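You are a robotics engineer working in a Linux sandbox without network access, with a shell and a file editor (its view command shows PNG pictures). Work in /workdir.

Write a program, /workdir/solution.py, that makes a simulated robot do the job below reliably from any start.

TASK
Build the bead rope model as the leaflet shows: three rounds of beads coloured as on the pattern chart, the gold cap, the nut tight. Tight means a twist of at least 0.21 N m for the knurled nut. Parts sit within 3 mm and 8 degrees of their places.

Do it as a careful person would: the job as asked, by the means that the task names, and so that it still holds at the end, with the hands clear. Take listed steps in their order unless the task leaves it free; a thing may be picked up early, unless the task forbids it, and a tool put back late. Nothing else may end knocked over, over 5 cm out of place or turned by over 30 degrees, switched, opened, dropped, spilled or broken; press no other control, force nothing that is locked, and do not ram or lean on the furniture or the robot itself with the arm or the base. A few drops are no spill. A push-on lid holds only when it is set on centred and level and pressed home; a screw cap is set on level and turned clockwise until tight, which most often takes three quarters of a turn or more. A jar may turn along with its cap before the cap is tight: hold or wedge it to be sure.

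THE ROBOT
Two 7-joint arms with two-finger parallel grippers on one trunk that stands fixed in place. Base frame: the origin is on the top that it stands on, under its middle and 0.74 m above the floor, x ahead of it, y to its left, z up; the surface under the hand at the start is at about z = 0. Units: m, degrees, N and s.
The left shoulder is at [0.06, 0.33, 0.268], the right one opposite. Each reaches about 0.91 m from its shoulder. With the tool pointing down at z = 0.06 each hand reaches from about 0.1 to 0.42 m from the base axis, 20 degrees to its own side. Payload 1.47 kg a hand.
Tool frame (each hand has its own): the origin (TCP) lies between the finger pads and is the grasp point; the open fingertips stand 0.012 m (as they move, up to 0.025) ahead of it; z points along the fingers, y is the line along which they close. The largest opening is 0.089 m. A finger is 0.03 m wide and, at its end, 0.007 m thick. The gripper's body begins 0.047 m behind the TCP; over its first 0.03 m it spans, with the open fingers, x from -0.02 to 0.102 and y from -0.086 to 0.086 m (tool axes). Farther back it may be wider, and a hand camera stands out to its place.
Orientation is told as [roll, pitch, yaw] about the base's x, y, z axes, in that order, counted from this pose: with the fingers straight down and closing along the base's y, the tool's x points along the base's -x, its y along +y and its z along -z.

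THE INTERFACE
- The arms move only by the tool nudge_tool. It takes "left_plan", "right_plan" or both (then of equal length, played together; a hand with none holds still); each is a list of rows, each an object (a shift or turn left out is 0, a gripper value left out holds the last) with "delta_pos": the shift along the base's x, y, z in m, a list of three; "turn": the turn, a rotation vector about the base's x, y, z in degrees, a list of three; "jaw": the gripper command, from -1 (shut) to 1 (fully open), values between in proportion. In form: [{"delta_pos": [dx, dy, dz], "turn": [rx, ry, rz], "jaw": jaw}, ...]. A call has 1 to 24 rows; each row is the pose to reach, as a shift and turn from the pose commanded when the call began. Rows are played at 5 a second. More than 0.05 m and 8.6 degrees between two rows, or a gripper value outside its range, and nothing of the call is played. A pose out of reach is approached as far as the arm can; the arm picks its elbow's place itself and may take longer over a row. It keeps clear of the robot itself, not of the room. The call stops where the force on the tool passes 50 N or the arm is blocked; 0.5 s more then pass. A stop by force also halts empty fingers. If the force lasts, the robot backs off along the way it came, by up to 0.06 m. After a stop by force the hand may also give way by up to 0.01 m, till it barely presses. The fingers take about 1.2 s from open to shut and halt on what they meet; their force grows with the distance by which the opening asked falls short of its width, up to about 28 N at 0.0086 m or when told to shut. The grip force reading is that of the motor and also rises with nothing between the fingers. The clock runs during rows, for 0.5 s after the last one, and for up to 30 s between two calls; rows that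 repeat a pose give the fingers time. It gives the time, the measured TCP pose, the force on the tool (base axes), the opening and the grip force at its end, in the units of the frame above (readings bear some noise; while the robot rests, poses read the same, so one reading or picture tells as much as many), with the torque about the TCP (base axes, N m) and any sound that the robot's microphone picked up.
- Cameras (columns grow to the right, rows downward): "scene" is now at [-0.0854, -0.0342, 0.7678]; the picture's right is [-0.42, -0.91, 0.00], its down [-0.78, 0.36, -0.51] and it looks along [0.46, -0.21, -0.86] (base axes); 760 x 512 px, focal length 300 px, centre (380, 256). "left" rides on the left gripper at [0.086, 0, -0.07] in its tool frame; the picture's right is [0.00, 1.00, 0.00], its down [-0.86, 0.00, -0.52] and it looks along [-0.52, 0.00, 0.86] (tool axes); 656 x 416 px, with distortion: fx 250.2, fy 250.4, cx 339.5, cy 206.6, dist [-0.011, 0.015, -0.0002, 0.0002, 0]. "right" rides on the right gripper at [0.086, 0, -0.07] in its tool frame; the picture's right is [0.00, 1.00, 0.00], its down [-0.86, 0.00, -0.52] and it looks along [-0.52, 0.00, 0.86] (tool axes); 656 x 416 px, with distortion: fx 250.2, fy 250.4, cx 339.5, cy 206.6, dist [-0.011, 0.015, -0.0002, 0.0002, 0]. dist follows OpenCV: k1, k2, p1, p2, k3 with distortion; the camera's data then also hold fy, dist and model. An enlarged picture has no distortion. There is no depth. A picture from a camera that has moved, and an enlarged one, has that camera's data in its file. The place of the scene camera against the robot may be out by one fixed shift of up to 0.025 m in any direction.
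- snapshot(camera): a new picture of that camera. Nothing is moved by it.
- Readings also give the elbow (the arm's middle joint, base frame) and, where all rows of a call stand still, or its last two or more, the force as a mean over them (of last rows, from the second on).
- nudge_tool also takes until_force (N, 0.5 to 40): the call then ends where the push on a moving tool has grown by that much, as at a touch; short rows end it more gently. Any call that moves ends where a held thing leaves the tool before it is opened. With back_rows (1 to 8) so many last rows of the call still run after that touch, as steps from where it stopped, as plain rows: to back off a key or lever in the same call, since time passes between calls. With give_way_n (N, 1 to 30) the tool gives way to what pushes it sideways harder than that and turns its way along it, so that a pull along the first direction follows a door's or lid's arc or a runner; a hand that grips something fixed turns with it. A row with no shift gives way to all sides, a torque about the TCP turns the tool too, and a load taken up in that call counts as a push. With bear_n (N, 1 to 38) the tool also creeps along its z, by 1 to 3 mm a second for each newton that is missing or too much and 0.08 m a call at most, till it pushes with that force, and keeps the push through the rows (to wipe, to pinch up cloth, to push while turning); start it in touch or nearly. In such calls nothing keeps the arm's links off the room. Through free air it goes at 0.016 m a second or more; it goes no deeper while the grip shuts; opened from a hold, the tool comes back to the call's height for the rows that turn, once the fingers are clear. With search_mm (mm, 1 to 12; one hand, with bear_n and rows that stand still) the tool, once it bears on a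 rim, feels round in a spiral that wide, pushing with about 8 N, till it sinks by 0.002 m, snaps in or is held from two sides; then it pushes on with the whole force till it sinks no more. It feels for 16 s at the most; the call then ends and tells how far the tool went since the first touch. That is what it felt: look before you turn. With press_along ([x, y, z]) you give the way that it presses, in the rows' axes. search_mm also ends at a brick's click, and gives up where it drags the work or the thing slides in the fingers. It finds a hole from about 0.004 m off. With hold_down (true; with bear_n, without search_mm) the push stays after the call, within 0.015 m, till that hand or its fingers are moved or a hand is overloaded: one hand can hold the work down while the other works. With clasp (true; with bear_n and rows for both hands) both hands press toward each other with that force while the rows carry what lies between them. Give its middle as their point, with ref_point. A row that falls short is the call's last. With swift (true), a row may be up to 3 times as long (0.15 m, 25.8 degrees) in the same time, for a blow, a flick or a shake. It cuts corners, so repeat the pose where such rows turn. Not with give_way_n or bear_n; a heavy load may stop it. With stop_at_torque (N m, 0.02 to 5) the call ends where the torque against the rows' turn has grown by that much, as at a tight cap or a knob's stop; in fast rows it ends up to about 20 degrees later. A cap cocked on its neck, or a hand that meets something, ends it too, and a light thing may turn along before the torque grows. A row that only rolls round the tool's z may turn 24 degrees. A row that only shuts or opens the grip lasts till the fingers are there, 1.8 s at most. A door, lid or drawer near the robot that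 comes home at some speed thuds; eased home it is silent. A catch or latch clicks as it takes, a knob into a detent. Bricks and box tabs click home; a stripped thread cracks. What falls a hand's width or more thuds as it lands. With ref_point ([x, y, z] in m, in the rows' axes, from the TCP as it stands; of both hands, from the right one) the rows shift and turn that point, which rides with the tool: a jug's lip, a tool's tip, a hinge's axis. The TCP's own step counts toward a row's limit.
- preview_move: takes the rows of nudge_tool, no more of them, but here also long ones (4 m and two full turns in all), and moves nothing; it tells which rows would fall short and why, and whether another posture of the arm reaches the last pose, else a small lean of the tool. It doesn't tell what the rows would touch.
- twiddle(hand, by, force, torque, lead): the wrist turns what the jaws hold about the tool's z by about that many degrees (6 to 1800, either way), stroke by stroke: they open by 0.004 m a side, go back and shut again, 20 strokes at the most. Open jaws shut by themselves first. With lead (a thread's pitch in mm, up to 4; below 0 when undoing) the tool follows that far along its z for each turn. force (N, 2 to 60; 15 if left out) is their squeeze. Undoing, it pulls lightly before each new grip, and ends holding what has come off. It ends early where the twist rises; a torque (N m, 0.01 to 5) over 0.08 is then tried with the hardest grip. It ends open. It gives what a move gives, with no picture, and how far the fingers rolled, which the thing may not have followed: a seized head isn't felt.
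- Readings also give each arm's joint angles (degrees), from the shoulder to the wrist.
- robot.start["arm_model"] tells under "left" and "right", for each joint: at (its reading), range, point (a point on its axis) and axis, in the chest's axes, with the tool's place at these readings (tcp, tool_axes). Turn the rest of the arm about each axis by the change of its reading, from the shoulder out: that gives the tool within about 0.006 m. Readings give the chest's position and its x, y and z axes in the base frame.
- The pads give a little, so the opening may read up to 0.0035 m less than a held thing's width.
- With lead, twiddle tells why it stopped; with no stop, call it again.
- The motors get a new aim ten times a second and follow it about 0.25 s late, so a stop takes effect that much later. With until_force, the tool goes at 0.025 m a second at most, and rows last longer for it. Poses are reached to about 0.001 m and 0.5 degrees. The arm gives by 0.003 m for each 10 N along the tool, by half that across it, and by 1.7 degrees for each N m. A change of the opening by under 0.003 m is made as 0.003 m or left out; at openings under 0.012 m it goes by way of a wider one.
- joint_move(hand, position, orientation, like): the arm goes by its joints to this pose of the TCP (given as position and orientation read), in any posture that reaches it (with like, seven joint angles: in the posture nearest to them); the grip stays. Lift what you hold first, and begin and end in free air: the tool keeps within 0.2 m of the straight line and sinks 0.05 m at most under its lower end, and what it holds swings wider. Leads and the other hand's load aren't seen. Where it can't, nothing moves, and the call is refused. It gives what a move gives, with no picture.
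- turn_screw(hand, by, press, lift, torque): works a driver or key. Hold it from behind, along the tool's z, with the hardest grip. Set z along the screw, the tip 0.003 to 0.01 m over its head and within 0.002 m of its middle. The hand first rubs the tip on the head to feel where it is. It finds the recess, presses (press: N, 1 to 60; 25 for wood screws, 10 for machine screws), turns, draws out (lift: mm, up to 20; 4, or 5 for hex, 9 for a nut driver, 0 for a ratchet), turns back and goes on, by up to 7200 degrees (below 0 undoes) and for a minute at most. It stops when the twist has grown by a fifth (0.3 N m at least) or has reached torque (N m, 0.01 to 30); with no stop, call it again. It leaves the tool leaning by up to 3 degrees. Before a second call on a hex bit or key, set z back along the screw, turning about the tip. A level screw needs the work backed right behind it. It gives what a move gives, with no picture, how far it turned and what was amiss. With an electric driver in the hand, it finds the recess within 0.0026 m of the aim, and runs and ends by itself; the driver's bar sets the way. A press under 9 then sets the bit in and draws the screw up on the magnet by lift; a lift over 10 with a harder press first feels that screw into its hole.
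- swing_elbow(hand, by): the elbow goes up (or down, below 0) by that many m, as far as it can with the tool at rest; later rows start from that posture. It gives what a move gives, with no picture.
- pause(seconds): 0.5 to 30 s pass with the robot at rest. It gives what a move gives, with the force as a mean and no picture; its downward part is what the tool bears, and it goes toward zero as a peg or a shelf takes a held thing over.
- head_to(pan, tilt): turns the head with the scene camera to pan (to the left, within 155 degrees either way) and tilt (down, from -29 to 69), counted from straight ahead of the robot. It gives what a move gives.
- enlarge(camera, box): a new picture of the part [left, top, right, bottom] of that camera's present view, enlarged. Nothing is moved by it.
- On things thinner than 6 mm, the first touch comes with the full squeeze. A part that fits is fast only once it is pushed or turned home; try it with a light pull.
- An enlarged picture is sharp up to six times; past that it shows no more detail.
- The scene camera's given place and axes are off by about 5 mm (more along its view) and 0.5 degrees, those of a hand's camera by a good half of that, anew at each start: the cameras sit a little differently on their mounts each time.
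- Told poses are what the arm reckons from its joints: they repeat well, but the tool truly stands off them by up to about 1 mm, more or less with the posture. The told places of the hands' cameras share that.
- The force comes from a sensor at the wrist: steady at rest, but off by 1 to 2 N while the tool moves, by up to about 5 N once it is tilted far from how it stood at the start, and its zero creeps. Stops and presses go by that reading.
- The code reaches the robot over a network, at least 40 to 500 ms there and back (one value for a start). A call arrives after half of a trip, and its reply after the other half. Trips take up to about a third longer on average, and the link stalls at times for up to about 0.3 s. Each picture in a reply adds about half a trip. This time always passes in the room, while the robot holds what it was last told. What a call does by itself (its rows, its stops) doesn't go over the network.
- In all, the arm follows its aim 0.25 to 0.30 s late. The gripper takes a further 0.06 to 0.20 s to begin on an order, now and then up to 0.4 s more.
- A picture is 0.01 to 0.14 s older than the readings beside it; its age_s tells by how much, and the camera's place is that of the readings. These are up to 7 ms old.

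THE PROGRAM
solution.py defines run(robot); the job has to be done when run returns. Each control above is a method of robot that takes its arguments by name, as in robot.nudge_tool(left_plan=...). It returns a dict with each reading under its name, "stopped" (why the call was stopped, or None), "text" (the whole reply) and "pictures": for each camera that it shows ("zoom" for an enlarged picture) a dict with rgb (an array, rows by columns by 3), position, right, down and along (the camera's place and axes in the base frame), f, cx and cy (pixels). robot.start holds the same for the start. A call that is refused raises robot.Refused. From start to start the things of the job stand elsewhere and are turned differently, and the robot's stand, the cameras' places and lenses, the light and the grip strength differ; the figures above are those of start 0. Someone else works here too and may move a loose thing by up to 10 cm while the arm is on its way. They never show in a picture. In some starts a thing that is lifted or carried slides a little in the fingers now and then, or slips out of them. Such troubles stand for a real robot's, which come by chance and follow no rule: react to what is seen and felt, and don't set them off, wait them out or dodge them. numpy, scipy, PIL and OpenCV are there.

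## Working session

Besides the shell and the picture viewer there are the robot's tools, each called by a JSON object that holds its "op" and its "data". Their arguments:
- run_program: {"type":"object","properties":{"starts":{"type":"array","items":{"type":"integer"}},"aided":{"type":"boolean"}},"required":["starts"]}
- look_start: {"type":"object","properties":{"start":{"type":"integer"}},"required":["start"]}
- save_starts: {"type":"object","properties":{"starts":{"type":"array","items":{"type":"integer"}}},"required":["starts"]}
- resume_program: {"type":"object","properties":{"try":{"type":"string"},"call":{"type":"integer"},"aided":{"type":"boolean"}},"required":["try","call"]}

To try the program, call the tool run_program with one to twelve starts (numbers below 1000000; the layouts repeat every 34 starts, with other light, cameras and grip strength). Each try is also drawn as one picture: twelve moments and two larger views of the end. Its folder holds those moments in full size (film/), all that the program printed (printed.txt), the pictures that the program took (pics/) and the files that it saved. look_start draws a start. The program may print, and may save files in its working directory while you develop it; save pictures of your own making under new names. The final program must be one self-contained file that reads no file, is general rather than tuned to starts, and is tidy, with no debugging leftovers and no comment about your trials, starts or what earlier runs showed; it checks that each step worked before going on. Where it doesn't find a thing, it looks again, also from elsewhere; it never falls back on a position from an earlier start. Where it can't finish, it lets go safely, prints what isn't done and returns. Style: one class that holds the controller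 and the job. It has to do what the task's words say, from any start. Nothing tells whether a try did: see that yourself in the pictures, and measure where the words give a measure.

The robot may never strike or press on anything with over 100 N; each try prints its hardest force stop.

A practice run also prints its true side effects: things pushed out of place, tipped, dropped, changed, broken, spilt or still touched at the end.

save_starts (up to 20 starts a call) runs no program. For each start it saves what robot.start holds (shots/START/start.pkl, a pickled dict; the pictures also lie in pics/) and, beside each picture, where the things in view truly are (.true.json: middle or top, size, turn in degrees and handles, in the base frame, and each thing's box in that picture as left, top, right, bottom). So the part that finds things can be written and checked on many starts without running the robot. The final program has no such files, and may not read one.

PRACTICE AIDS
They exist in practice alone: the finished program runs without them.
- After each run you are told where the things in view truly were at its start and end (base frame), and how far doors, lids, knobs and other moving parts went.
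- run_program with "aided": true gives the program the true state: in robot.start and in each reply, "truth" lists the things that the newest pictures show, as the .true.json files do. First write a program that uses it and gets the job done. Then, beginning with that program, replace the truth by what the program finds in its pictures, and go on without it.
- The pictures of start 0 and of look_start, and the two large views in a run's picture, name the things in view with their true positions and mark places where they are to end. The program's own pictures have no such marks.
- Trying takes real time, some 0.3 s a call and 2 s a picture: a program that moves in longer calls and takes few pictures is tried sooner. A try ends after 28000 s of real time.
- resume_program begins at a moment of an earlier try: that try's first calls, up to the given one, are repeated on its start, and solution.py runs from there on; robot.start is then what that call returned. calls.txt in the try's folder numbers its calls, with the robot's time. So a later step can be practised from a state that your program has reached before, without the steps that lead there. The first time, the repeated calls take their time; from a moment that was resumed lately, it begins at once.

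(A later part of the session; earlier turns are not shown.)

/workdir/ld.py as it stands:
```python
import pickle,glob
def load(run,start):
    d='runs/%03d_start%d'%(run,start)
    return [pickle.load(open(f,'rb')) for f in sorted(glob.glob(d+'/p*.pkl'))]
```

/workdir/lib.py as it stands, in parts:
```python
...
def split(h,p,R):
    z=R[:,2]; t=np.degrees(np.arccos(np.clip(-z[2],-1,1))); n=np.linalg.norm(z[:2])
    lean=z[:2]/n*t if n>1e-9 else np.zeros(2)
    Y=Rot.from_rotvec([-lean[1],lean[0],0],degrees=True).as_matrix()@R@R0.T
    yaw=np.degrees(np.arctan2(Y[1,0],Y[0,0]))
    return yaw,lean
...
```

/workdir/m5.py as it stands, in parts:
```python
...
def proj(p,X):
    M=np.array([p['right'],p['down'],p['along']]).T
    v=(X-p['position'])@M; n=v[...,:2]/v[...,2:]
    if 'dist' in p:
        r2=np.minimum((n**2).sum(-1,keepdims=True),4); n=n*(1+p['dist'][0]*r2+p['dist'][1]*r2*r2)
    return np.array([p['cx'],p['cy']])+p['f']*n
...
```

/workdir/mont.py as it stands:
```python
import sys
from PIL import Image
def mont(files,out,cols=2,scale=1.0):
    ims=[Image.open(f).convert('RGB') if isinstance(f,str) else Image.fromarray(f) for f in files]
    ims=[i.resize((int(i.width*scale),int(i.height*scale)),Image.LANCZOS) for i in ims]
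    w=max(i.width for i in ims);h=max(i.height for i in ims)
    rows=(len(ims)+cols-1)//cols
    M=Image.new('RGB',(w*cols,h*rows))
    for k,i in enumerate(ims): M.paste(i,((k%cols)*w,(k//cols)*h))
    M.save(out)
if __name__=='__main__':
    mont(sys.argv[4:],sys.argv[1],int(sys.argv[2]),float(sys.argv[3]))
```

View /workdir/v/a.png

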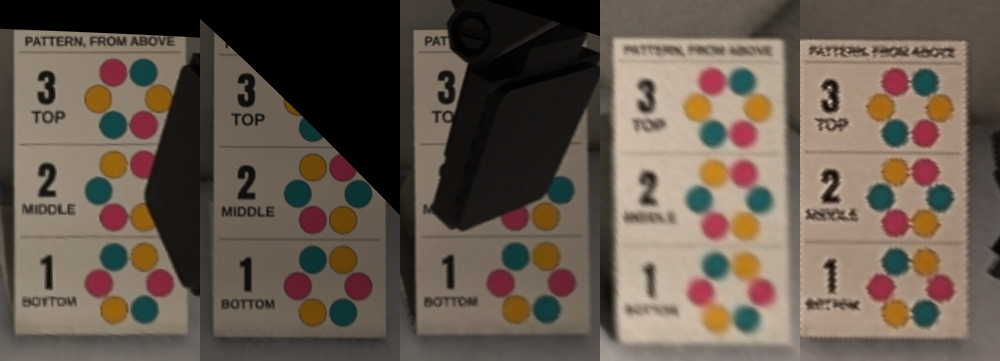

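```bash
cd /workdir; cat > m7.py <<'EOF'
exec(open('m5.py').read().split('L={')[0])
import json
np.set_printoptions(precision=2,suppress=True,linewidth=200)
for s in [0,3,4,8,10,13,14,15,17,19]:
    D=load(7,s); T=json.load(open(f'shots/{s}/pics/000_scene.true.json'))['things']
    acc={}
    gains=[]
    for p,st,tr in D[:6]:
        rgb=p['rgb'].astype('f4')/255
        hsv=cv2.cvtColor(rgb,cv2.COLOR_RGB2HSV)
        m=(hsv[...,1]<0.25)&(hsv[...,2]>0.2)&(hsv[...,2]<0.9); m[260:]=False
        g=np.median(rgb[m]/rgb[m].mean(1,keepdims=True),0); gains.append(g)
        hsv=cv2.cvtColor(rgb/g.astype('f4'),cv2.COLOR_RGB2HSV)
        for t in tr or T:
            c=np.array(t['centre']); a=np.arange(12)*np.pi/6
            if 'bead' in t['name']: X=c+np.c_[0.009*np.cos(a),0.009*np.sin(a),0*a+0.004]
            elif 'stand' in t['name']: X=np.r_[c[:2],0.026]+np.c_[0.056*np.cos(a),0.056*np.sin(a),0*a]
            elif 'cap' in t['name']: X=np.r_[c[:2],0.015]+np.c_[0.028*np.cos(a),0.028*np.sin(a),0*a]
            else: X=c[None]
            U=proj(p,X).round().astype(int)
            if (U<0).any() or (U[:,0]>655).any() or (U[:,1]>250).any(): continue
            v=hsv[U[:,1],U[:,0]]; v[:,0]=(v[:,0]+60)%360-60
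            acc.setdefault(t['name'].split()[0],[]).append(np.median(v,0))
    print(s,np.mean(gains,0),np.ptp(gains,axis=0))
    for k,v in sorted(acc.items()):
        q=np.percentile(v,[3,50,97],axis=0); print('   %-7s'%k,'h',q[:,0].round(),'s',q[:,1],'v',q[:,2])
EOF
python3 m7.py
```

```text
0 [1.01 1.   0.99] [0.01 0.   0.01]
   pin     h [19. 20. 21.] s [0.36 0.39 0.4 ] v [0.28 0.29 0.33]
   pink    h [-23. -17. -16.] s [0.3  0.65 0.68] v [0.62 0.8  0.92]
   teal    h [182. 183. 185.] s [0.26 0.66 0.77] v [0.32 0.51 0.77]
   yellow  h [39. 43. 49.] s [0.74 0.81 0.88] v [0.66 0.78 0.95]
3 [1.05 1.   0.95] [0.01 0.   0.01]
   pin     h [20. 20. 21.] s [0.35 0.38 0.45] v [0.16 0.18 0.21]
   pink    h [-16. -15. -14.] s [0.63 0.66 0.68] v [0.32 0.39 0.69]
   teal    h [182. 184. 185.] s [0.52 0.67 0.76] v [0.21 0.27 0.55]
   yellow  h [38. 39. 44.] s [0.59 0.79 0.85] v [0.33 0.46 0.76]
4 [0.94 0.99 1.07] [0.01 0.   0.01]
   pin     h [18. 20. 21.] s [0.33 0.35 0.38] v [0.24 0.27 0.32]
   pink    h [-18. -15. -14.] s [0.51 0.65 0.68] v [0.32 0.59 0.91]
   teal    h [183. 185. 185.] s [0.62 0.68 0.74] v [0.27 0.32 0.48]
   yellow  h [38. 39. 45.] s [0.31 0.79 0.86] v [0.42 0.64 1.06]
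8 [1.05 1.   0.94] [0.01 0.   0.01]
   pin     h [20. 20. 21.] s [0.35 0.37 0.48] v [0.22 0.24 0.26]
   pink    h [-26. -18. -14.] s [0.23 0.53 0.67] v [0.52 0.8  0.91]
   teal    h [181. 183. 184.] s [0.49 0.71 0.77] v [0.31 0.43 0.67]
   yellow  h [39. 41. 45.] s [0.74 0.83 0.86] v [0.58 0.7  0.81]
10 [0.99 1.   1.01] [0. 0. 0.]
   pin     h [19. 20. 21.] s [0.32 0.38 0.44] v [0.21 0.22 0.27]
   pink    h [-19. -17. -13.] s [0.38 0.51 0.65] v [0.59 0.82 0.94]
   teal    h [183. 185. 186.] s [0.3  0.55 0.7 ] v [0.38 0.52 0.61]
   yellow  h [35. 39. 48.] s [0.38 0.7  0.82] v [0.49 0.7  0.99]
13 [0.99 1.   1.01] [0. 0. 0.]
   pin     h [20. 20. 21.] s [0.37 0.39 0.39] v [0.24 0.27 0.28]
   pink    h [-19. -15. -13.] s [0.55 0.65 0.67] v [0.37 0.59 0.8 ]
   teal    h [183. 185. 186.] s [0.51 0.69 0.75] v [0.28 0.32 0.57]
   yellow  h [37. 39. 41.] s [0.68 0.81 0.86] v [0.45 0.61 0.76]
14 [0.95 1.   1.05] [0.01 0.   0.01]
   pin     h [20. 20. 21.] s [0.34 0.4  0.42] v [0.26 0.28 0.3 ]
   pink    h [-21. -18. -13.] s [0.27 0.59 0.65] v [0.62 0.88 1.03]
   teal    h [147. 185. 186.] s [0.32 0.68 0.75] v [0.41 0.5  0.82]
   yellow  h [41. 42. 45.] s [0.64 0.8  0.85] v [0.73 0.89 1.03]
15 [1.11 1.   0.9 ] [0.02 0.   0.02]
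   pin     h [19. 21. 22.] s [0.37 0.41 0.48] v [0.25 0.29 0.32]
   pink    h [-25. -19. -14.] s [0.42 0.61 0.66] v [0.62 0.78 0.86]
   teal    h [181. 182. 184.] s [0.43 0.69 0.73] v [0.34 0.45 0.6 ]
   yellow  h [43. 48. 60.] s [0.37 0.72 0.83] v [0.74 0.82 0.9 ]
17 [0.97 1.   1.04] [0.01 0.   0.01]
   pin     h [19. 19. 20.] s [0.32 0.39 0.42] v [0.26 0.27 0.33]
   pink    h [-21. -17. -14.] s [0.17 0.65 0.67] v [0.62 0.76 0.99]
   teal    h [184. 185. 187.] s [0.63 0.7  0.74] v [0.37 0.44 0.53]
   yellow  h [40. 42. 48.] s [0.59 0.82 0.84] v [0.62 0.78 0.98]
19 [1.03 1.   0.97] [0.01 0.   0.01]
   pin     h [20. 20. 20.] s [0.39 0.42 0.48] v [0.28 0.3  0.31]
   pink    h [-19. -16. -14.] s [0.5  0.63 0.67] v [0.36 0.79 0.91]
   teal    h [183. 184. 186.] s [0.34 0.63 0.71] v [0.38 0.5  0.62]
   yellow  h [37. 42. 49.] s [0.56 0.83 0.87] v [0.49 0.8  0.95]
```

```bash
cd /workdir; mkdir -p parts; cat > parts/00_head.py <<'EOF'
"""Builds the bead rope model: three rounds of beads as on the chart, the gold cap and the nut.

The right hand does the work and is guided by its own camera. A pose is [x, y, z, yaw, pitch] of
the TCP (m, degrees); a positive pitch raises the hand's camera side.
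"""
from types import SimpleNamespace

import cv2
import numpy as np
from scipy.optimize import least_squares, minimize
from scipy.spatial.transform import Rotation

UP = np.array([0.0, 0.0, 1.0])
FINGERS_DOWN = np.diag([-1.0, 1.0, -1.0])

# The parts, as solids of revolution: (radius, height) pairs.
BEAD_RADIUS, BEAD_HEIGHT, BEAD_FLAT, BEAD_MOUTH = 0.0145, 0.022, 0.0102, 0.005
BEAD_SHAPE = [(BEAD_RADIUS - (BEAD_RADIUS - BEAD_FLAT) * t * t, t * BEAD_HEIGHT / 2) for t in np.linspace(-1, 1, 11)]
STAND_SHAPE = [(0.068, 0.010), (0.068, 0.022), (0.058, 0.028)]
STAND_RADIUS, STAND_FLOOR = 0.068, 0.028
PIN_RING, PIN_RADIUS, PIN_TOP = 0.033, 0.0025, 0.102
ROD_RADIUS, ROD_TOP = 0.003, 0.135
CAP_RADIUS, CAP_HEIGHT, KNOB_RADIUS = 0.038, 0.034, 0.011
NUT_RADIUS, NUT_HEIGHT = 0.0155, 0.026

HUES = {"pink": (-45, 0), "yellow": (31, 68), "teal": (160, 205), "wood": (8, 30)}
COLOURS = ("pink", "yellow", "teal")

# The two leaning boards. Marks are (across, up, half width, half height, brightness) of their drawings.
BOARD_LEAN, BOARD_HEIGHT = np.radians(60), 0.30
CHART_DOTS = np.array([[(0.0275 + 0.0303 * np.cos(k * np.pi / 3), 0.0536 + 0.0923 * row + 0.0303 * np.sin(k * np.pi / 3))
                        for k in range(6)] for row in range(3)])
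BOARDS = {
    "chart": (0.17, [(u, v, 0.014, 0.014, 0.25) for u, v in CHART_DOTS.reshape(-1, 2)]
              + [(-0.055, v, 0.008, 0.015, 0.4) for v in CHART_DOTS[:, 0, 1] + 0.012]),
    "leaflet": (0.42, [(-0.153, 0.183, 0.043, 0.031, 0.15), (-0.051, 0.19, 0.043, 0.037, 0.4),
                       (0.052, 0.195, 0.04, 0.042, 0.4), (0.153, 0.197, 0.038, 0.044, 0.4),
                       (-0.152, 0.062, 0.036, 0.045, 0.4), (-0.051, 0.074, 0.018, 0.018, 0.15),
                       (-0.051, 0.015, 0.045, 0.03, 0.5), (0.052, 0.066, 0.044, 0.046, 0.15),
                       (0.154, 0.071, 0.046, 0.046, 0.15)]),
}
EOF
cat > parts/20_vision.py <<'EOF'
    # ------------------------------------------------------------------ pictures

    @staticmethod
    def unit(degrees):
        angle = np.radians(degrees)
        return np.stack([np.cos(angle), np.sin(angle), np.zeros_like(angle)], -1)

    @classmethod
    def solid(cls, shape, count=60):
        """Points on the circles of a solid of revolution."""
        circle = cls.unit(np.arange(count) * 360 / count)
        return np.concatenate([radius * circle + height * UP for radius, height in shape])

    @staticmethod
    def finger_points(width, side):
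        """Corners of one finger's pad and of its linkage in the tool frame."""
        swing = np.arcsin(np.clip((width / 2 - 0.009) / 0.055, -1, 1))
        tip, face = 0.055 * np.cos(swing) - 0.0299, width / 2
        pad = [(x, side * (face + thick), tip - back) for x in (-0.016, 0.016)
               for thick, back in ((0, 0), (0.007, 0), (0, 0.04), (0.016, 0.04))]
        links = [(x, side * y, z) for x in (-0.018, 0.018)
                 for y, z in ((face + 0.002, tip - 0.04), (face + 0.018, tip - 0.038), (face + 0.037, tip - 0.06),
                              (0.05, -0.09), (0.012, -0.08))]
        return np.array(pad), np.array(links)

    def make_view(self, picture, hand):
        """An undistorted, white-balanced picture with its camera's data and a mask of the hand's own fingers."""
        rgb = np.asarray(picture["rgb"], np.float32) / 255
        centre, f = np.array([picture["cx"], picture["cy"]]), picture["f"]
        if picture.get("dist") is not None:
            lens = np.array([[f, 0, centre[0]], [0, picture.get("fy", f), centre[1]], [0, 0, 1]])
            rgb = cv2.undistort(rgb, lens, np.asarray(picture["dist"], float), None, np.array(
                [[f, 0, centre[0]], [0, f, centre[1]], [0, 0, 1]]))
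        if hand not in self.white:
            _, saturation, value = cv2.split(cv2.cvtColor(rgb, cv2.COLOR_RGB2HSV))
            grey = rgb[(saturation < 0.3) & (value > 0.2) & (value < 0.9)]
            self.white[hand] = np.median(grey / grey.mean(1, keepdims=True), 0) if len(grey) else np.ones(3, np.float32)
        rgb = rgb / self.white[hand]
        axes = Rotation.from_matrix(np.array([picture[k] for k in ("right", "down", "along")]).T).as_matrix()
        view = SimpleNamespace(rgb=rgb, f=f, centre=centre, hand=hand, told=(np.array(picture["position"], float), axes),
                               size=np.array(rgb.shape[1::-1]), tool=self.tool(hand))
        view.hsv = cv2.cvtColor(cv2.GaussianBlur(rgb, (0, 0), 0.6), cv2.COLOR_RGB2HSV)
        view.hsv[..., 0] = (view.hsv[..., 0] + 90) % 360 - 90
        margin = 0.001 if self.calibrated and hand == "right" else 0.005
        view.fingers = np.zeros(rgb.shape[:2], np.uint8)
        for side in (-1, 1):
            for part in self.finger_points(self.width(hand), side):
                self.paint(view, view.fingers, view.tool[0] + part @ view.tool[1].T, margin)
        return view

    def camera(self, view, mount=None):
        """Place and axes of a view's camera, corrected by how it sits on its mount."""
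        mount = self.mount[view.hand] if mount is None else mount
        place, axes = view.told
        return place + axes @ mount[:3], axes @ Rotation.from_rotvec(mount[3:]).as_matrix()

    def project(self, view, points, mount=None):
        place, axes = self.camera(view, mount)
        local = (points - place) @ axes
        return view.centre + view.f * local[..., :2] / np.maximum(local[..., 2:], 1e-3)

    def on_level(self, view, pixel, height):
        """Where a pixel's ray meets a level plane, or None."""
        place, axes = self.camera(view)
        ray = axes @ np.append((pixel - view.centre) / view.f, 1)
        return place + ray * (height - place[2]) / ray[2] if ray[2] < -0.2 * np.linalg.norm(ray) else None

    def scale(self, view, points):
        """Pixels to a metre at these points."""
        place, axes = self.camera(view)
        return view.f / np.maximum((points - place) @ axes[:, 2], 1e-3)

    def paint(self, view, mask, points, margin=0.0):
        """Marks the picture of the points' convex hull in a mask."""
        place, axes = self.camera(view)
        depth = (points - place) @ axes[:, 2]
        ahead, behind = points[depth >= 0.01], points[depth < 0.01]
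        if not len(ahead):
            return
        if len(behind):
            share = (depth[depth >= 0.01, None] - 0.01) / (depth[depth >= 0.01, None] - depth[depth < 0.01])
            ahead = np.vstack([ahead, (ahead[:, None] + share[..., None] * (behind - ahead[:, None])).reshape(-1, 3)])
        hull = cv2.convexHull(np.round(self.project(view, ahead)).clip(-30000, 30000).astype(np.int32))
        cv2.fillConvexPoly(mask, hull, 1)
        if margin:
            cv2.polylines(mask, [hull], True, 1, int(2 * margin * np.median(self.scale(view, ahead))) + 1)

    @staticmethod
    def unmasked(view, pixels, mask, border=2):
        inside = ((pixels >= border) & (pixels < view.size - 1 - border)).all(-1)
        column, row = np.moveaxis(np.clip(pixels + 0.5, 0, view.size - 1).astype(int), -1, 0)
        return inside & (mask[row, column] == 0)

    @staticmethod
    def sample(image, pixels):
        flat = np.float32(pixels).reshape(len(pixels), -1, 2)
        values = cv2.remap(image, flat[..., 0], flat[..., 1], cv2.INTER_LINEAR, borderMode=cv2.BORDER_REPLICATE)
        return values.reshape(pixels.shape[:-1] + image.shape[2:])

    @staticmethod
    def tinted(hsv, name):
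        low, high = HUES[name]
        least = {"wood": 0.2, "yellow": 0.4}.get(name, 0.3)
        return (hsv[..., 0] > low) & (hsv[..., 0] < high) & (hsv[..., 1] > least) & (hsv[..., 2] > 0.07)

    # ------------------------------------------------------------------ the boards

    @classmethod
    def board_points(cls, pose, spots):
        """Points (across, up) of a board that stands at pose = [x, y, heading of its lower edge]."""
        pose = np.asarray(pose)[..., None, :]
        slope = cls.unit(pose[..., 2] + 90) * np.cos(BOARD_LEAN) + UP * np.sin(BOARD_LEAN)
        return pose * [1, 1, 0] + spots[:, :1] * cls.unit(pose[..., 2]) + spots[:, 1:] * slope

    def board_corners(self, name):
        half = BOARDS[name][0] / 2
        front = self.board_points(self.boards[name], np.array([(u, v) for u in (-half, half) for v in (0, BOARD_HEIGHT)]))
        return np.vstack([front, front[1::2] * [1, 1, 0]])

    def find_board(self, name, views):
        """The pose at which the board's drawings match the views best, or None."""
        width, marks = BOARDS[name]

        def pattern(pitch):
            across, up = np.arange(pitch / 2, width, pitch) - width / 2, np.arange(pitch / 2, 0.27, pitch)
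            spots = np.stack(np.meshgrid(across, up), -1).reshape(-1, 2)
            shade = np.ones(len(spots))
            for u, v, a, b, level in marks:
                depth = (1 - np.linalg.norm((spots - (u, v)) / (a, b), axis=1)) * min(a, b)
                shade = np.minimum(shade, 1 - (1 - level) * np.clip(0.5 + depth / 0.008, 0, 1))
            return spots, shade

        def score(poses, spots, shade):
            points, total = self.board_points(poses, spots), 0
            for view, image in zip(views, images):
                pixels = self.project(view, points)
                seen = self.unmasked(view, pixels, view.fingers)
                count = seen.sum(-1, keepdims=True) + 1e-6
                values = self.sample(image, pixels.clip(-9, 9999))
                a, b = ((x - (x * seen).sum(-1, keepdims=True) / count) * seen for x in (values, shade))
                match = (a * b).sum(-1) / np.sqrt(((a * a).sum(-1) + 0.02 * count[:, 0]) * ((b * b).sum(-1) + 0.01))
                total = total + np.maximum(match, 0) ** 3 * count[:, 0] / len(shade)
            return total

        images = [np.log(cv2.GaussianBlur(view.rgb.min(2), (0, 0), 1.5) + 0.03) for view in views]
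        step = width / 12
        grid = np.stack(np.meshgrid(np.arange(0.2, 1.0, step), np.arange(-0.7, 0.4, step), np.arange(-60, 61, 10)), -1)
        grid = grid.reshape(-1, 3)
        grid[:, 2] += np.degrees(np.arctan2(grid[:, 1], grid[:, 0])) - 60
        spots, shade = pattern(width / 20)
        coarse = np.concatenate([np.flatnonzero(part)[::max(part.sum() // 25, 1)] for part in (shade < 0.5, shade > 0.95)])
        scores = np.concatenate([score(part, spots[coarse], shade[coarse])
                                 for part in np.array_split(grid, len(grid) // 2000 + 1)])
        near = grid[np.argsort(-scores)[:300]]
        near = near[np.argsort(-score(near, spots, shade))[:4]]
        best = min((minimize(lambda pose: -score(pose[None], spots, shade)[0], start, method="Nelder-Mead",
                             options={"initial_simplex": start + np.vstack([np.zeros(3), np.diag([0.01, 0.01, 5])]),
                                      "xatol": 0.05, "fatol": 0.002}) for start in near), key=lambda result: result.fun)
        return best.x if -best.fun > 0.5 else None

    def read_chart(self, views):
        """The colours of the three rounds, anticlockwise from the chart's right; None if a dot is unclear."""
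        around = np.array([(0, 0), (1, 0), (-1, 0), (0, 1), (0, -1)]) * 0.004
        points = self.board_points(self.boards["chart"], (CHART_DOTS[:, :, None] + around).reshape(-1, 2))
        votes = np.zeros((len(COLOURS), len(points)))
        for view in views:
            pixels = self.project(view, points)
            hsv = self.sample(view.hsv, pixels.clip(-9, 9999))
            votes += [self.tinted(hsv, colour) & self.unmasked(view, pixels, view.fingers) for colour in COLOURS]
        votes = votes.reshape(len(COLOURS), 3, 6, -1).sum(-1)
        if (votes.max(0) < np.maximum(4, 0.75 * votes.sum(0))).any():
            return None
        return [[COLOURS[k] for k in row] for row in votes.argmax(0)]

    # ------------------------------------------------------------------ things on the desk

    def blind_mask(self, view):
        """Pixels in which the desk isn't seen: the fingers, the boards and the stand."""
        mask = view.fingers.copy()
        for name in self.boards:
            self.paint(view, mask, self.board_corners(name), 0.003)
        if self.stand is not None:
            shape = [(PIN_RING + BEAD_RADIUS, z) for z in (STAND_FLOOR, STAND_FLOOR + BEAD_HEIGHT * max(self.filled))]
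            self.paint(view, mask, self.stand * [1, 1, 0] + self.solid(shape, 24), 0.002)
        return mask

    def blobs(self, view, mask, blind, radius, height, sizes):
        """The round patches of a mask that are as large as a thing of this radius whose middle is at this height."""
        found = []
        contours, _ = cv2.findContours(np.uint8(mask & (blind == 0)), cv2.RETR_EXTERNAL, cv2.CHAIN_APPROX_NONE)
        near_blind = cv2.dilate(blind, np.ones((3, 3), np.uint8))
        for contour in contours:
            if len(contour) < 14:
                continue
            hull = cv2.convexHull(contour)
            moments = cv2.moments(hull)
            if moments["m00"] < 20:
                continue
            pixel = np.array([moments["m10"], moments["m01"]]) / moments["m00"]
            place = self.on_level(view, pixel, height)
            if place is None or not (-0.2 < place[0] < 1.0 and -0.85 < place[1] < 0.4):
                continue
            slant = np.hypot(1, np.linalg.norm(pixel - view.centre) / view.f)
            area = moments["m00"] + cv2.arcLength(hull, True) / 2
            size = area / (np.pi * (radius * self.scale(view, place)) ** 2 * slant)
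            spread = np.linalg.eigvalsh([[moments["mu20"], moments["mu11"]], [moments["mu11"], moments["mu02"]]])
            cut = 1 - self.unmasked(view, contour[:, 0].astype(float), near_blind, 1).mean()
            if sizes[0] < size < sizes[1] and spread[1] < (1.5 * slant) ** 2 * spread[0] and cut < 0.15:
                found.append(SimpleNamespace(place=place, size=size, pixel=pixel, view=view,
                                             range=np.linalg.norm(place - self.camera(view)[0])))
        return found

    def detect(self, view):
        """The loose beads, the cap and the nut that a view shows."""
        blind, found = self.blind_mask(view), []

        def add(kind, mask, radius, height, sizes):
            for blob in self.blobs(view, mask, blind, radius, height, sizes):
                blob.kind = kind
                found.append(blob)

        for colour in COLOURS:
            add(colour, self.tinted(view.hsv, colour), BEAD_RADIUS, BEAD_HEIGHT / 2, (0.55, 1.5))
        add("cap", self.tinted(view.hsv, "yellow"), CAP_RADIUS, 0.012, (0.55, 1.3))
        value = view.hsv[..., 2]
        span = int(6 * NUT_RADIUS * view.f / self.camera(view)[0][2]) | 1
        desk = cv2.morphologyEx(value, cv2.MORPH_CLOSE, np.ones((span, span), np.uint8))
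        add("nut", (value < 0.45 * desk) & (view.hsv[..., 1] < 0.4), NUT_RADIUS, NUT_HEIGHT / 2, (0.55, 1.6))
        return found

    @staticmethod
    def agreed(sightings, spread):
        """Groups sightings of the same kind and place; gives each group's mean, the best seen first."""
        groups = []
        for seen in sorted(sightings, key=lambda s: s.range):
            group = next((g for g in groups if g[0].kind == seen.kind and np.linalg.norm(g[0].place - seen.place) < spread), None)
            groups.append([seen]) if group is None else group.append(seen)
        things = [SimpleNamespace(kind=g[0].kind, votes=len(g), range=g[0].range,
                                  place=np.average([s.place for s in g], 0, [s.range ** -4 for s in g])) for g in groups]
        return sorted(things, key=lambda thing: (-thing.votes, thing.range))

    def spot_stand(self, views):
        """The middle of the wooden disc on the grey desk, roughly, or None."""
        step = 0.004
        grid = np.stack(np.meshgrid(np.arange(0.05, 0.9, step), np.arange(-0.75, 0.3, step), [0.02], indexing="ij"), -1)[:, :, 0]
        offsets = np.arange(-23, 24) * step
        radius = np.hypot(*np.meshgrid(offsets, offsets))
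        rim, beside = np.float32((radius > 0.046) & (radius < 0.066)), np.float32((radius > 0.072) & (radius < 0.09))
        wood, seen = np.zeros(grid.shape[:2], np.float32), np.zeros(grid.shape[:2], np.float32)
        for view in views:
            blind = view.fingers.copy()
            for name in self.boards:
                self.paint(view, blind, self.board_corners(name), 0.003)
            pixels = self.project(view, grid).clip(-9, 9999)
            clear = self.unmasked(view, pixels, blind)
            seen += clear
            wood += clear * self.sample(np.float32(self.tinted(view.hsv, "wood")), pixels)
        shares = [cv2.filter2D(wood / np.maximum(seen, 1), -1, kernel / kernel.sum()) for kernel in (rim, beside)]
        match = shares[0] - shares[1]
        best = np.unravel_index(match.argmax(), match.shape)
        return grid[best][:2] if match[best] > 0.3 else None
EOF
cat > parts/25_fit.py <<'EOF'
    # ------------------------------------------------------------------ fitting shapes to edges

    def outline(self, view, points, place, count=90, mount=None):
        """Evenly spread points on a convex solid's outline, in its own frame, with their outward normals in the picture."""
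        pixels = self.project(view, place(points), mount)
        hull = cv2.convexHull(np.float32(pixels), returnPoints=False)[:, 0]
        following = np.roll(hull, -1)
        sides = pixels[following] - pixels[hull]
        lengths = np.linalg.norm(sides, axis=1) + 1e-9
        ends = np.cumsum(lengths)
        along = (np.arange(count) + 0.5) / count * ends[-1]
        k = np.searchsorted(ends, along)
        share = ((ends[k] - along) / lengths[k])[:, None]
        normals = sides[k, ::-1] * [1, -1] / lengths[k, None]
        normals *= np.sign(((pixels[hull[k]] - pixels[hull].mean(0)) * normals).sum(1, keepdims=True))
        return points[hull[k]] * share + points[following[k]] * (1 - share), normals

    def edges(self, image, pixels, normals, reach, half=None, length=2.0):
        """Shift along each normal to the clearest edge, and its strength.

        A one-channel image must fall outwards; with half, a pair of edges that far to either side is sought.
        """
        extra = 1.0 if half is None else np.ceil(half.max()) + 1.0
        steps = np.arange(-np.ceil(reach) - extra, np.ceil(reach) + extra + 0.01, 0.5)
        beside = np.linspace(-length, length, 5)[:, None] * (normals[:, ::-1] * [1, -1])[:, None, None]
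        profile = self.sample(image, pixels[:, None, None] + steps[:, None, None] * normals[:, None, None] + beside).mean(2)
        slope = np.zeros_like(profile)
        slope[:, 2:-2] = profile[:, :-4] - profile[:, 4:] + profile[:, 1:-3] - profile[:, 3:-1]
        slope = np.linalg.norm(slope, axis=2) if slope.ndim == 3 else np.maximum(slope, 0)
        if half is not None:
            slope = np.array([np.sqrt(np.interp(steps - h, steps, s) * np.interp(steps + h, steps, s))
                              for s, h in zip(slope, half)])
        weighted = slope * np.where(np.abs(steps) <= reach, 1 - 0.3 * (steps / reach) ** 2, 0)
        k, rows = weighted.argmax(1).clip(1, len(steps) - 2), np.arange(len(pixels))
        before, peak, after = (slope[rows, k + d] for d in (-1, 0, 1))
        fine = np.clip(0.5 * (before - after) / np.minimum(before - 2 * peak + after, -1e-9), -1, 1)
        return steps[k] + 0.5 * fine, peak * ((peak >= before) & (peak >= after))

    def trace(self, view, image, points, normals, place, reach, mask, mount=None, half=None, least=0.03):
        """Matches model points with edges of the picture."""
        pixels = self.project(view, place(points), mount)
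        keep = self.unmasked(view, pixels, mask)
        if not keep.any():
            return []
        points, normals, pixels = points[keep], normals[keep], pixels[keep]
        shift, strength = self.edges(image, pixels, normals, reach, None if half is None else half[keep],
                                     2.0 if half is None else 4.0)
        return [SimpleNamespace(view=view, points=points, normals=normals, targets=pixels + shift[:, None] * normals,
                                strength=strength, weights=np.clip(strength / least - 1, 0, 2) / 2)]

    def fit(self, start, doubt, pose_of, traces_of, reaches):
        """Moves a model's parameters till its edges lie on the picture's; gives them and the share of edges that agree."""
        def misses(values, traces):
            place, mount = pose_of(values)
            return np.concatenate([((self.project(t.view, place(t.points), mount) - t.targets) * t.normals).sum(1)
                                   for t in traces])

        start, doubt = np.asarray(start, float), np.asarray(doubt, float)
        values = start.copy()
        for reach in reaches:
            traces = traces_of(values, reach)
            if not traces:
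                return values, 0.0
            weights = np.concatenate([t.weights for t in traces])
            for _ in range(4):
                miss = misses(values, traces)
                slopes = np.array([misses(values + step, traces) - miss for step in np.diag(doubt * 1e-3)]).T * 1e3
                trust = weights / (1 + (miss / (0.3 * reach)) ** 2)
                values = values - doubt * np.linalg.solve((slopes.T * trust) @ slopes + np.eye(len(values)),
                                                          (slopes.T * trust) @ miss + (values - start) / doubt)
        return values, float(np.mean((np.abs(misses(values, traces)) < 1.5) & (weights > 0)))

    @staticmethod
    def placing(origin, turn):
        """The map from a part's own frame to the base frame; turn is a rotation vector in degrees."""
        axes = Rotation.from_rotvec(turn, degrees=True).as_matrix()
        return lambda points: origin + points @ axes.T

    def stand_traces(self, view, place, reach, mount=None, rim=True, pins=True, held=()):
        """The edges of the stand's wooden disc and of its pins, as far as beads and fingers leave them free."""
        feet = np.vstack([PIN_RING * self.unit(np.arange(6) * 60.0), np.zeros(3)])
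        balls = [place(feet[pin] + UP * (STAND_FLOOR + (level + 0.5) * BEAD_HEIGHT))
                 for pin in range(6) for level in range(self.filled[pin])]
        eye = self.camera(view, mount)[0]

        def free(points, rods):
            rays = place(points) - eye
            clear = np.ones(len(points), bool)
            for middle, radius in [(ball, BEAD_RADIUS + 0.001) for ball in balls] + list(held):
                share = np.clip(rays @ (middle - eye) / (rays * rays).sum(1), 0, 1)
                clear &= np.linalg.norm(eye + share[:, None] * rays - middle, axis=1) > radius
            for foot, top in zip(place(feet), [PIN_TOP] * 6 + [ROD_TOP]):
                share = np.clip(rays[:, :2] @ (foot - eye)[:2] / ((rays[:, :2] ** 2).sum(1) + 1e-9), 0, 1)
                passing = eye + share[:, None] * rays
                clear &= ((np.linalg.norm((passing - foot)[:, :2], axis=1) > rods) | (passing[:, 2] > top + 0.003)
                          | (np.linalg.norm((rays + eye - foot)[:, :2], axis=1) < 1e-4))
            return clear

        traces = []
        if rim:
            points, normals = self.outline(view, self.solid(STAND_SHAPE, 90), place, 120, mount)
            keep = free(points, 0.004)
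            red, blue = view.rgb[..., 0], view.rgb[..., 2]
            image = view.rgb if reach < 3 else cv2.GaussianBlur(np.minimum((red - blue) / (red + blue + 0.03), 0.3), (0, 0), 1)
            traces += self.trace(view, image, points[keep], normals[keep], place, reach, view.fingers, mount)
        if pins:
            points = np.array([foot + UP * z for foot, top in zip(feet, [PIN_TOP] * 6 + [ROD_TOP])
                               for z in np.arange(top - 0.006, 0.045, -0.005)])
            points = points[free(points, 0.0045)]
            if len(points):
                along = self.project(view, place(points + 0.001 * UP), mount) - self.project(view, place(points), mount)
                normals = along[:, ::-1] * [1, -1] / (np.linalg.norm(along, axis=1, keepdims=True) + 1e-9)
                half = np.where(points[:, :2].any(1), PIN_RADIUS, ROD_RADIUS) * self.scale(view, place(points))
                traces += self.trace(view, view.rgb, points, normals, place, min(reach, 5), view.fingers, mount, half)
        return traces

    def fit_stand(self, view, guess, held=(), turn=30):
        """The stand's [x, y, heading] in one close view, from a guess that is good to about 1 cm, or None."""
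        def pose_of(values):
            return self.placing(values[[0, 1, 3]], UP * values[2]), None

        def rim(values, reach):
            return self.stand_traces(view, pose_of(values)[0], reach, pins=False, held=held)

        def whole(values, reach):
            return self.stand_traces(view, pose_of(values)[0], reach, held=held)

        def pin_match(heading):
            place = self.placing(values[[0, 1, 3]], UP * heading)
            traces = self.stand_traces(view, place, 1.5, rim=False, held=held)
            return np.mean(np.minimum(traces[0].strength, 0.3)) if traces else 0

        wide = 0.012 * self.scale(view, np.append(guess[:2], 0.02))
        values, _ = self.fit(np.append(guess, 0), [0.02, 0.02, 1, 0.0002], pose_of, rim, (wide, wide / 2, 5, 3))
        values[2] = max(guess[2] + np.arange(-turn, turn + 0.1, 1.5), key=pin_match)
        values, share = self.fit(values, [0.003, 0.003, 3, 0.0002], pose_of, whole, (4, 2.5, 2))
        return values[:3] if share > 0.5 else None

    def fit_mount(self, views, guesses):
        """The camera's shift and turn on its mount and the stand's pose, from views all round the stand, or None."""
        def pose_of(values):
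            return self.placing(values[:3] * [1, 1, 0], UP * values[2]), values[3:]

        def traces_of(values, reach):
            place, mount = pose_of(values)
            return [t for view in views for t in self.stand_traces(view, place, reach, mount, pins=reach < 6)]

        headings = np.array([guess[2] for guess in guesses])
        heading = headings[0] + np.median((headings - headings[0] + 30) % 60 - 30)
        start = np.concatenate([np.mean(guesses, 0)[:2], [heading], self.mount["right"]])
        values, share = self.fit(start, [0.01, 0.01, 5] + [0.003] * 3 + [0.006] * 3, pose_of, traces_of, (24, 12, 6, 4, 3, 2, 2))
        return (values[3:], values[:3]) if share > 0.6 else None
EOF
cat > off.py <<'EOF'
import numpy as np, cv2, time, json, pickle, glob
from ld import load
from mont import mont
src=open('parts/00_head.py').read()+"\nclass Job:\n"+open('parts/20_vision.py').read()+"\n"+open('parts/25_fit.py').read()
exec(src)
np.set_printoptions(precision=4,suppress=True,linewidth=200)
class T(Job):
    def __init__(s):
        s.white={}; s.mount={k:np.zeros(6) for k in('left','right')}; s.calibrated=False; s.boards={}; s.stand=None; s.filled=[0]*6
    def tool(s,h): return np.array(s.state[h+'_position']), Rotation.from_euler('xyz',s.state[h+'_orientation'],degrees=True).as_matrix()@FINGERS_DOWN
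    def width(s,h): return s.state[h+'_gripper_width']
    def mv(s,d,h='right'):
        s.state=d[1]; return s.make_view(d[0],h)
def u8(v): return np.uint8(np.clip(v.rgb*255,0,255))
EOF
cat > t1.py <<'EOF'
from off import *
out={}
for s in [0,3,4,8,10,13,14,15,17,19]:
    D=load(7,s); j=T(); t=time.time()
    V=[j.mv(d) for d in D[:6]]+[j.mv(D[6],'left')]
    for n in BOARDS: j.boards[n]=j.find_board(n,V)
    t1=time.time()-t
    S=j.spot_stand(V); j.stand=np.r_[S,0]
    print(s,j.boards,[''.join(c[0] for c in r) for r in j.read_chart(V)],S,D[-1][2][0]['centre'],round(t1,1))
    th=j.agreed([b for v in V for b in j.detect(v)],0.02)
    print('   ',{k:[x.votes for x in th if x.kind==k] for k in COLOURS+('cap','nut')})
    print('   odd',[(x.kind,x.votes,x.place[:2].round(2)) for x in th if x.votes<3])
    out[s]=(j.boards,S,[(x.kind,x.votes,x.place) for x in th])
pickle.dump(out,open('survey.pkl','wb'))
EOF
python3 t1.py
```

```text
Traceback (most recent call last):
  File "/workdir/t1.py", line 9, in <module>
    print(s,j.boards,[''.join(c[0] for c in r) for r in j.read_chart(V)],S,D[-1][2][0]['centre'],round(t1,1))
                                                        ~~~~~~~~~~~~^^^
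TypeError: 'NoneType' object is not iterable
```

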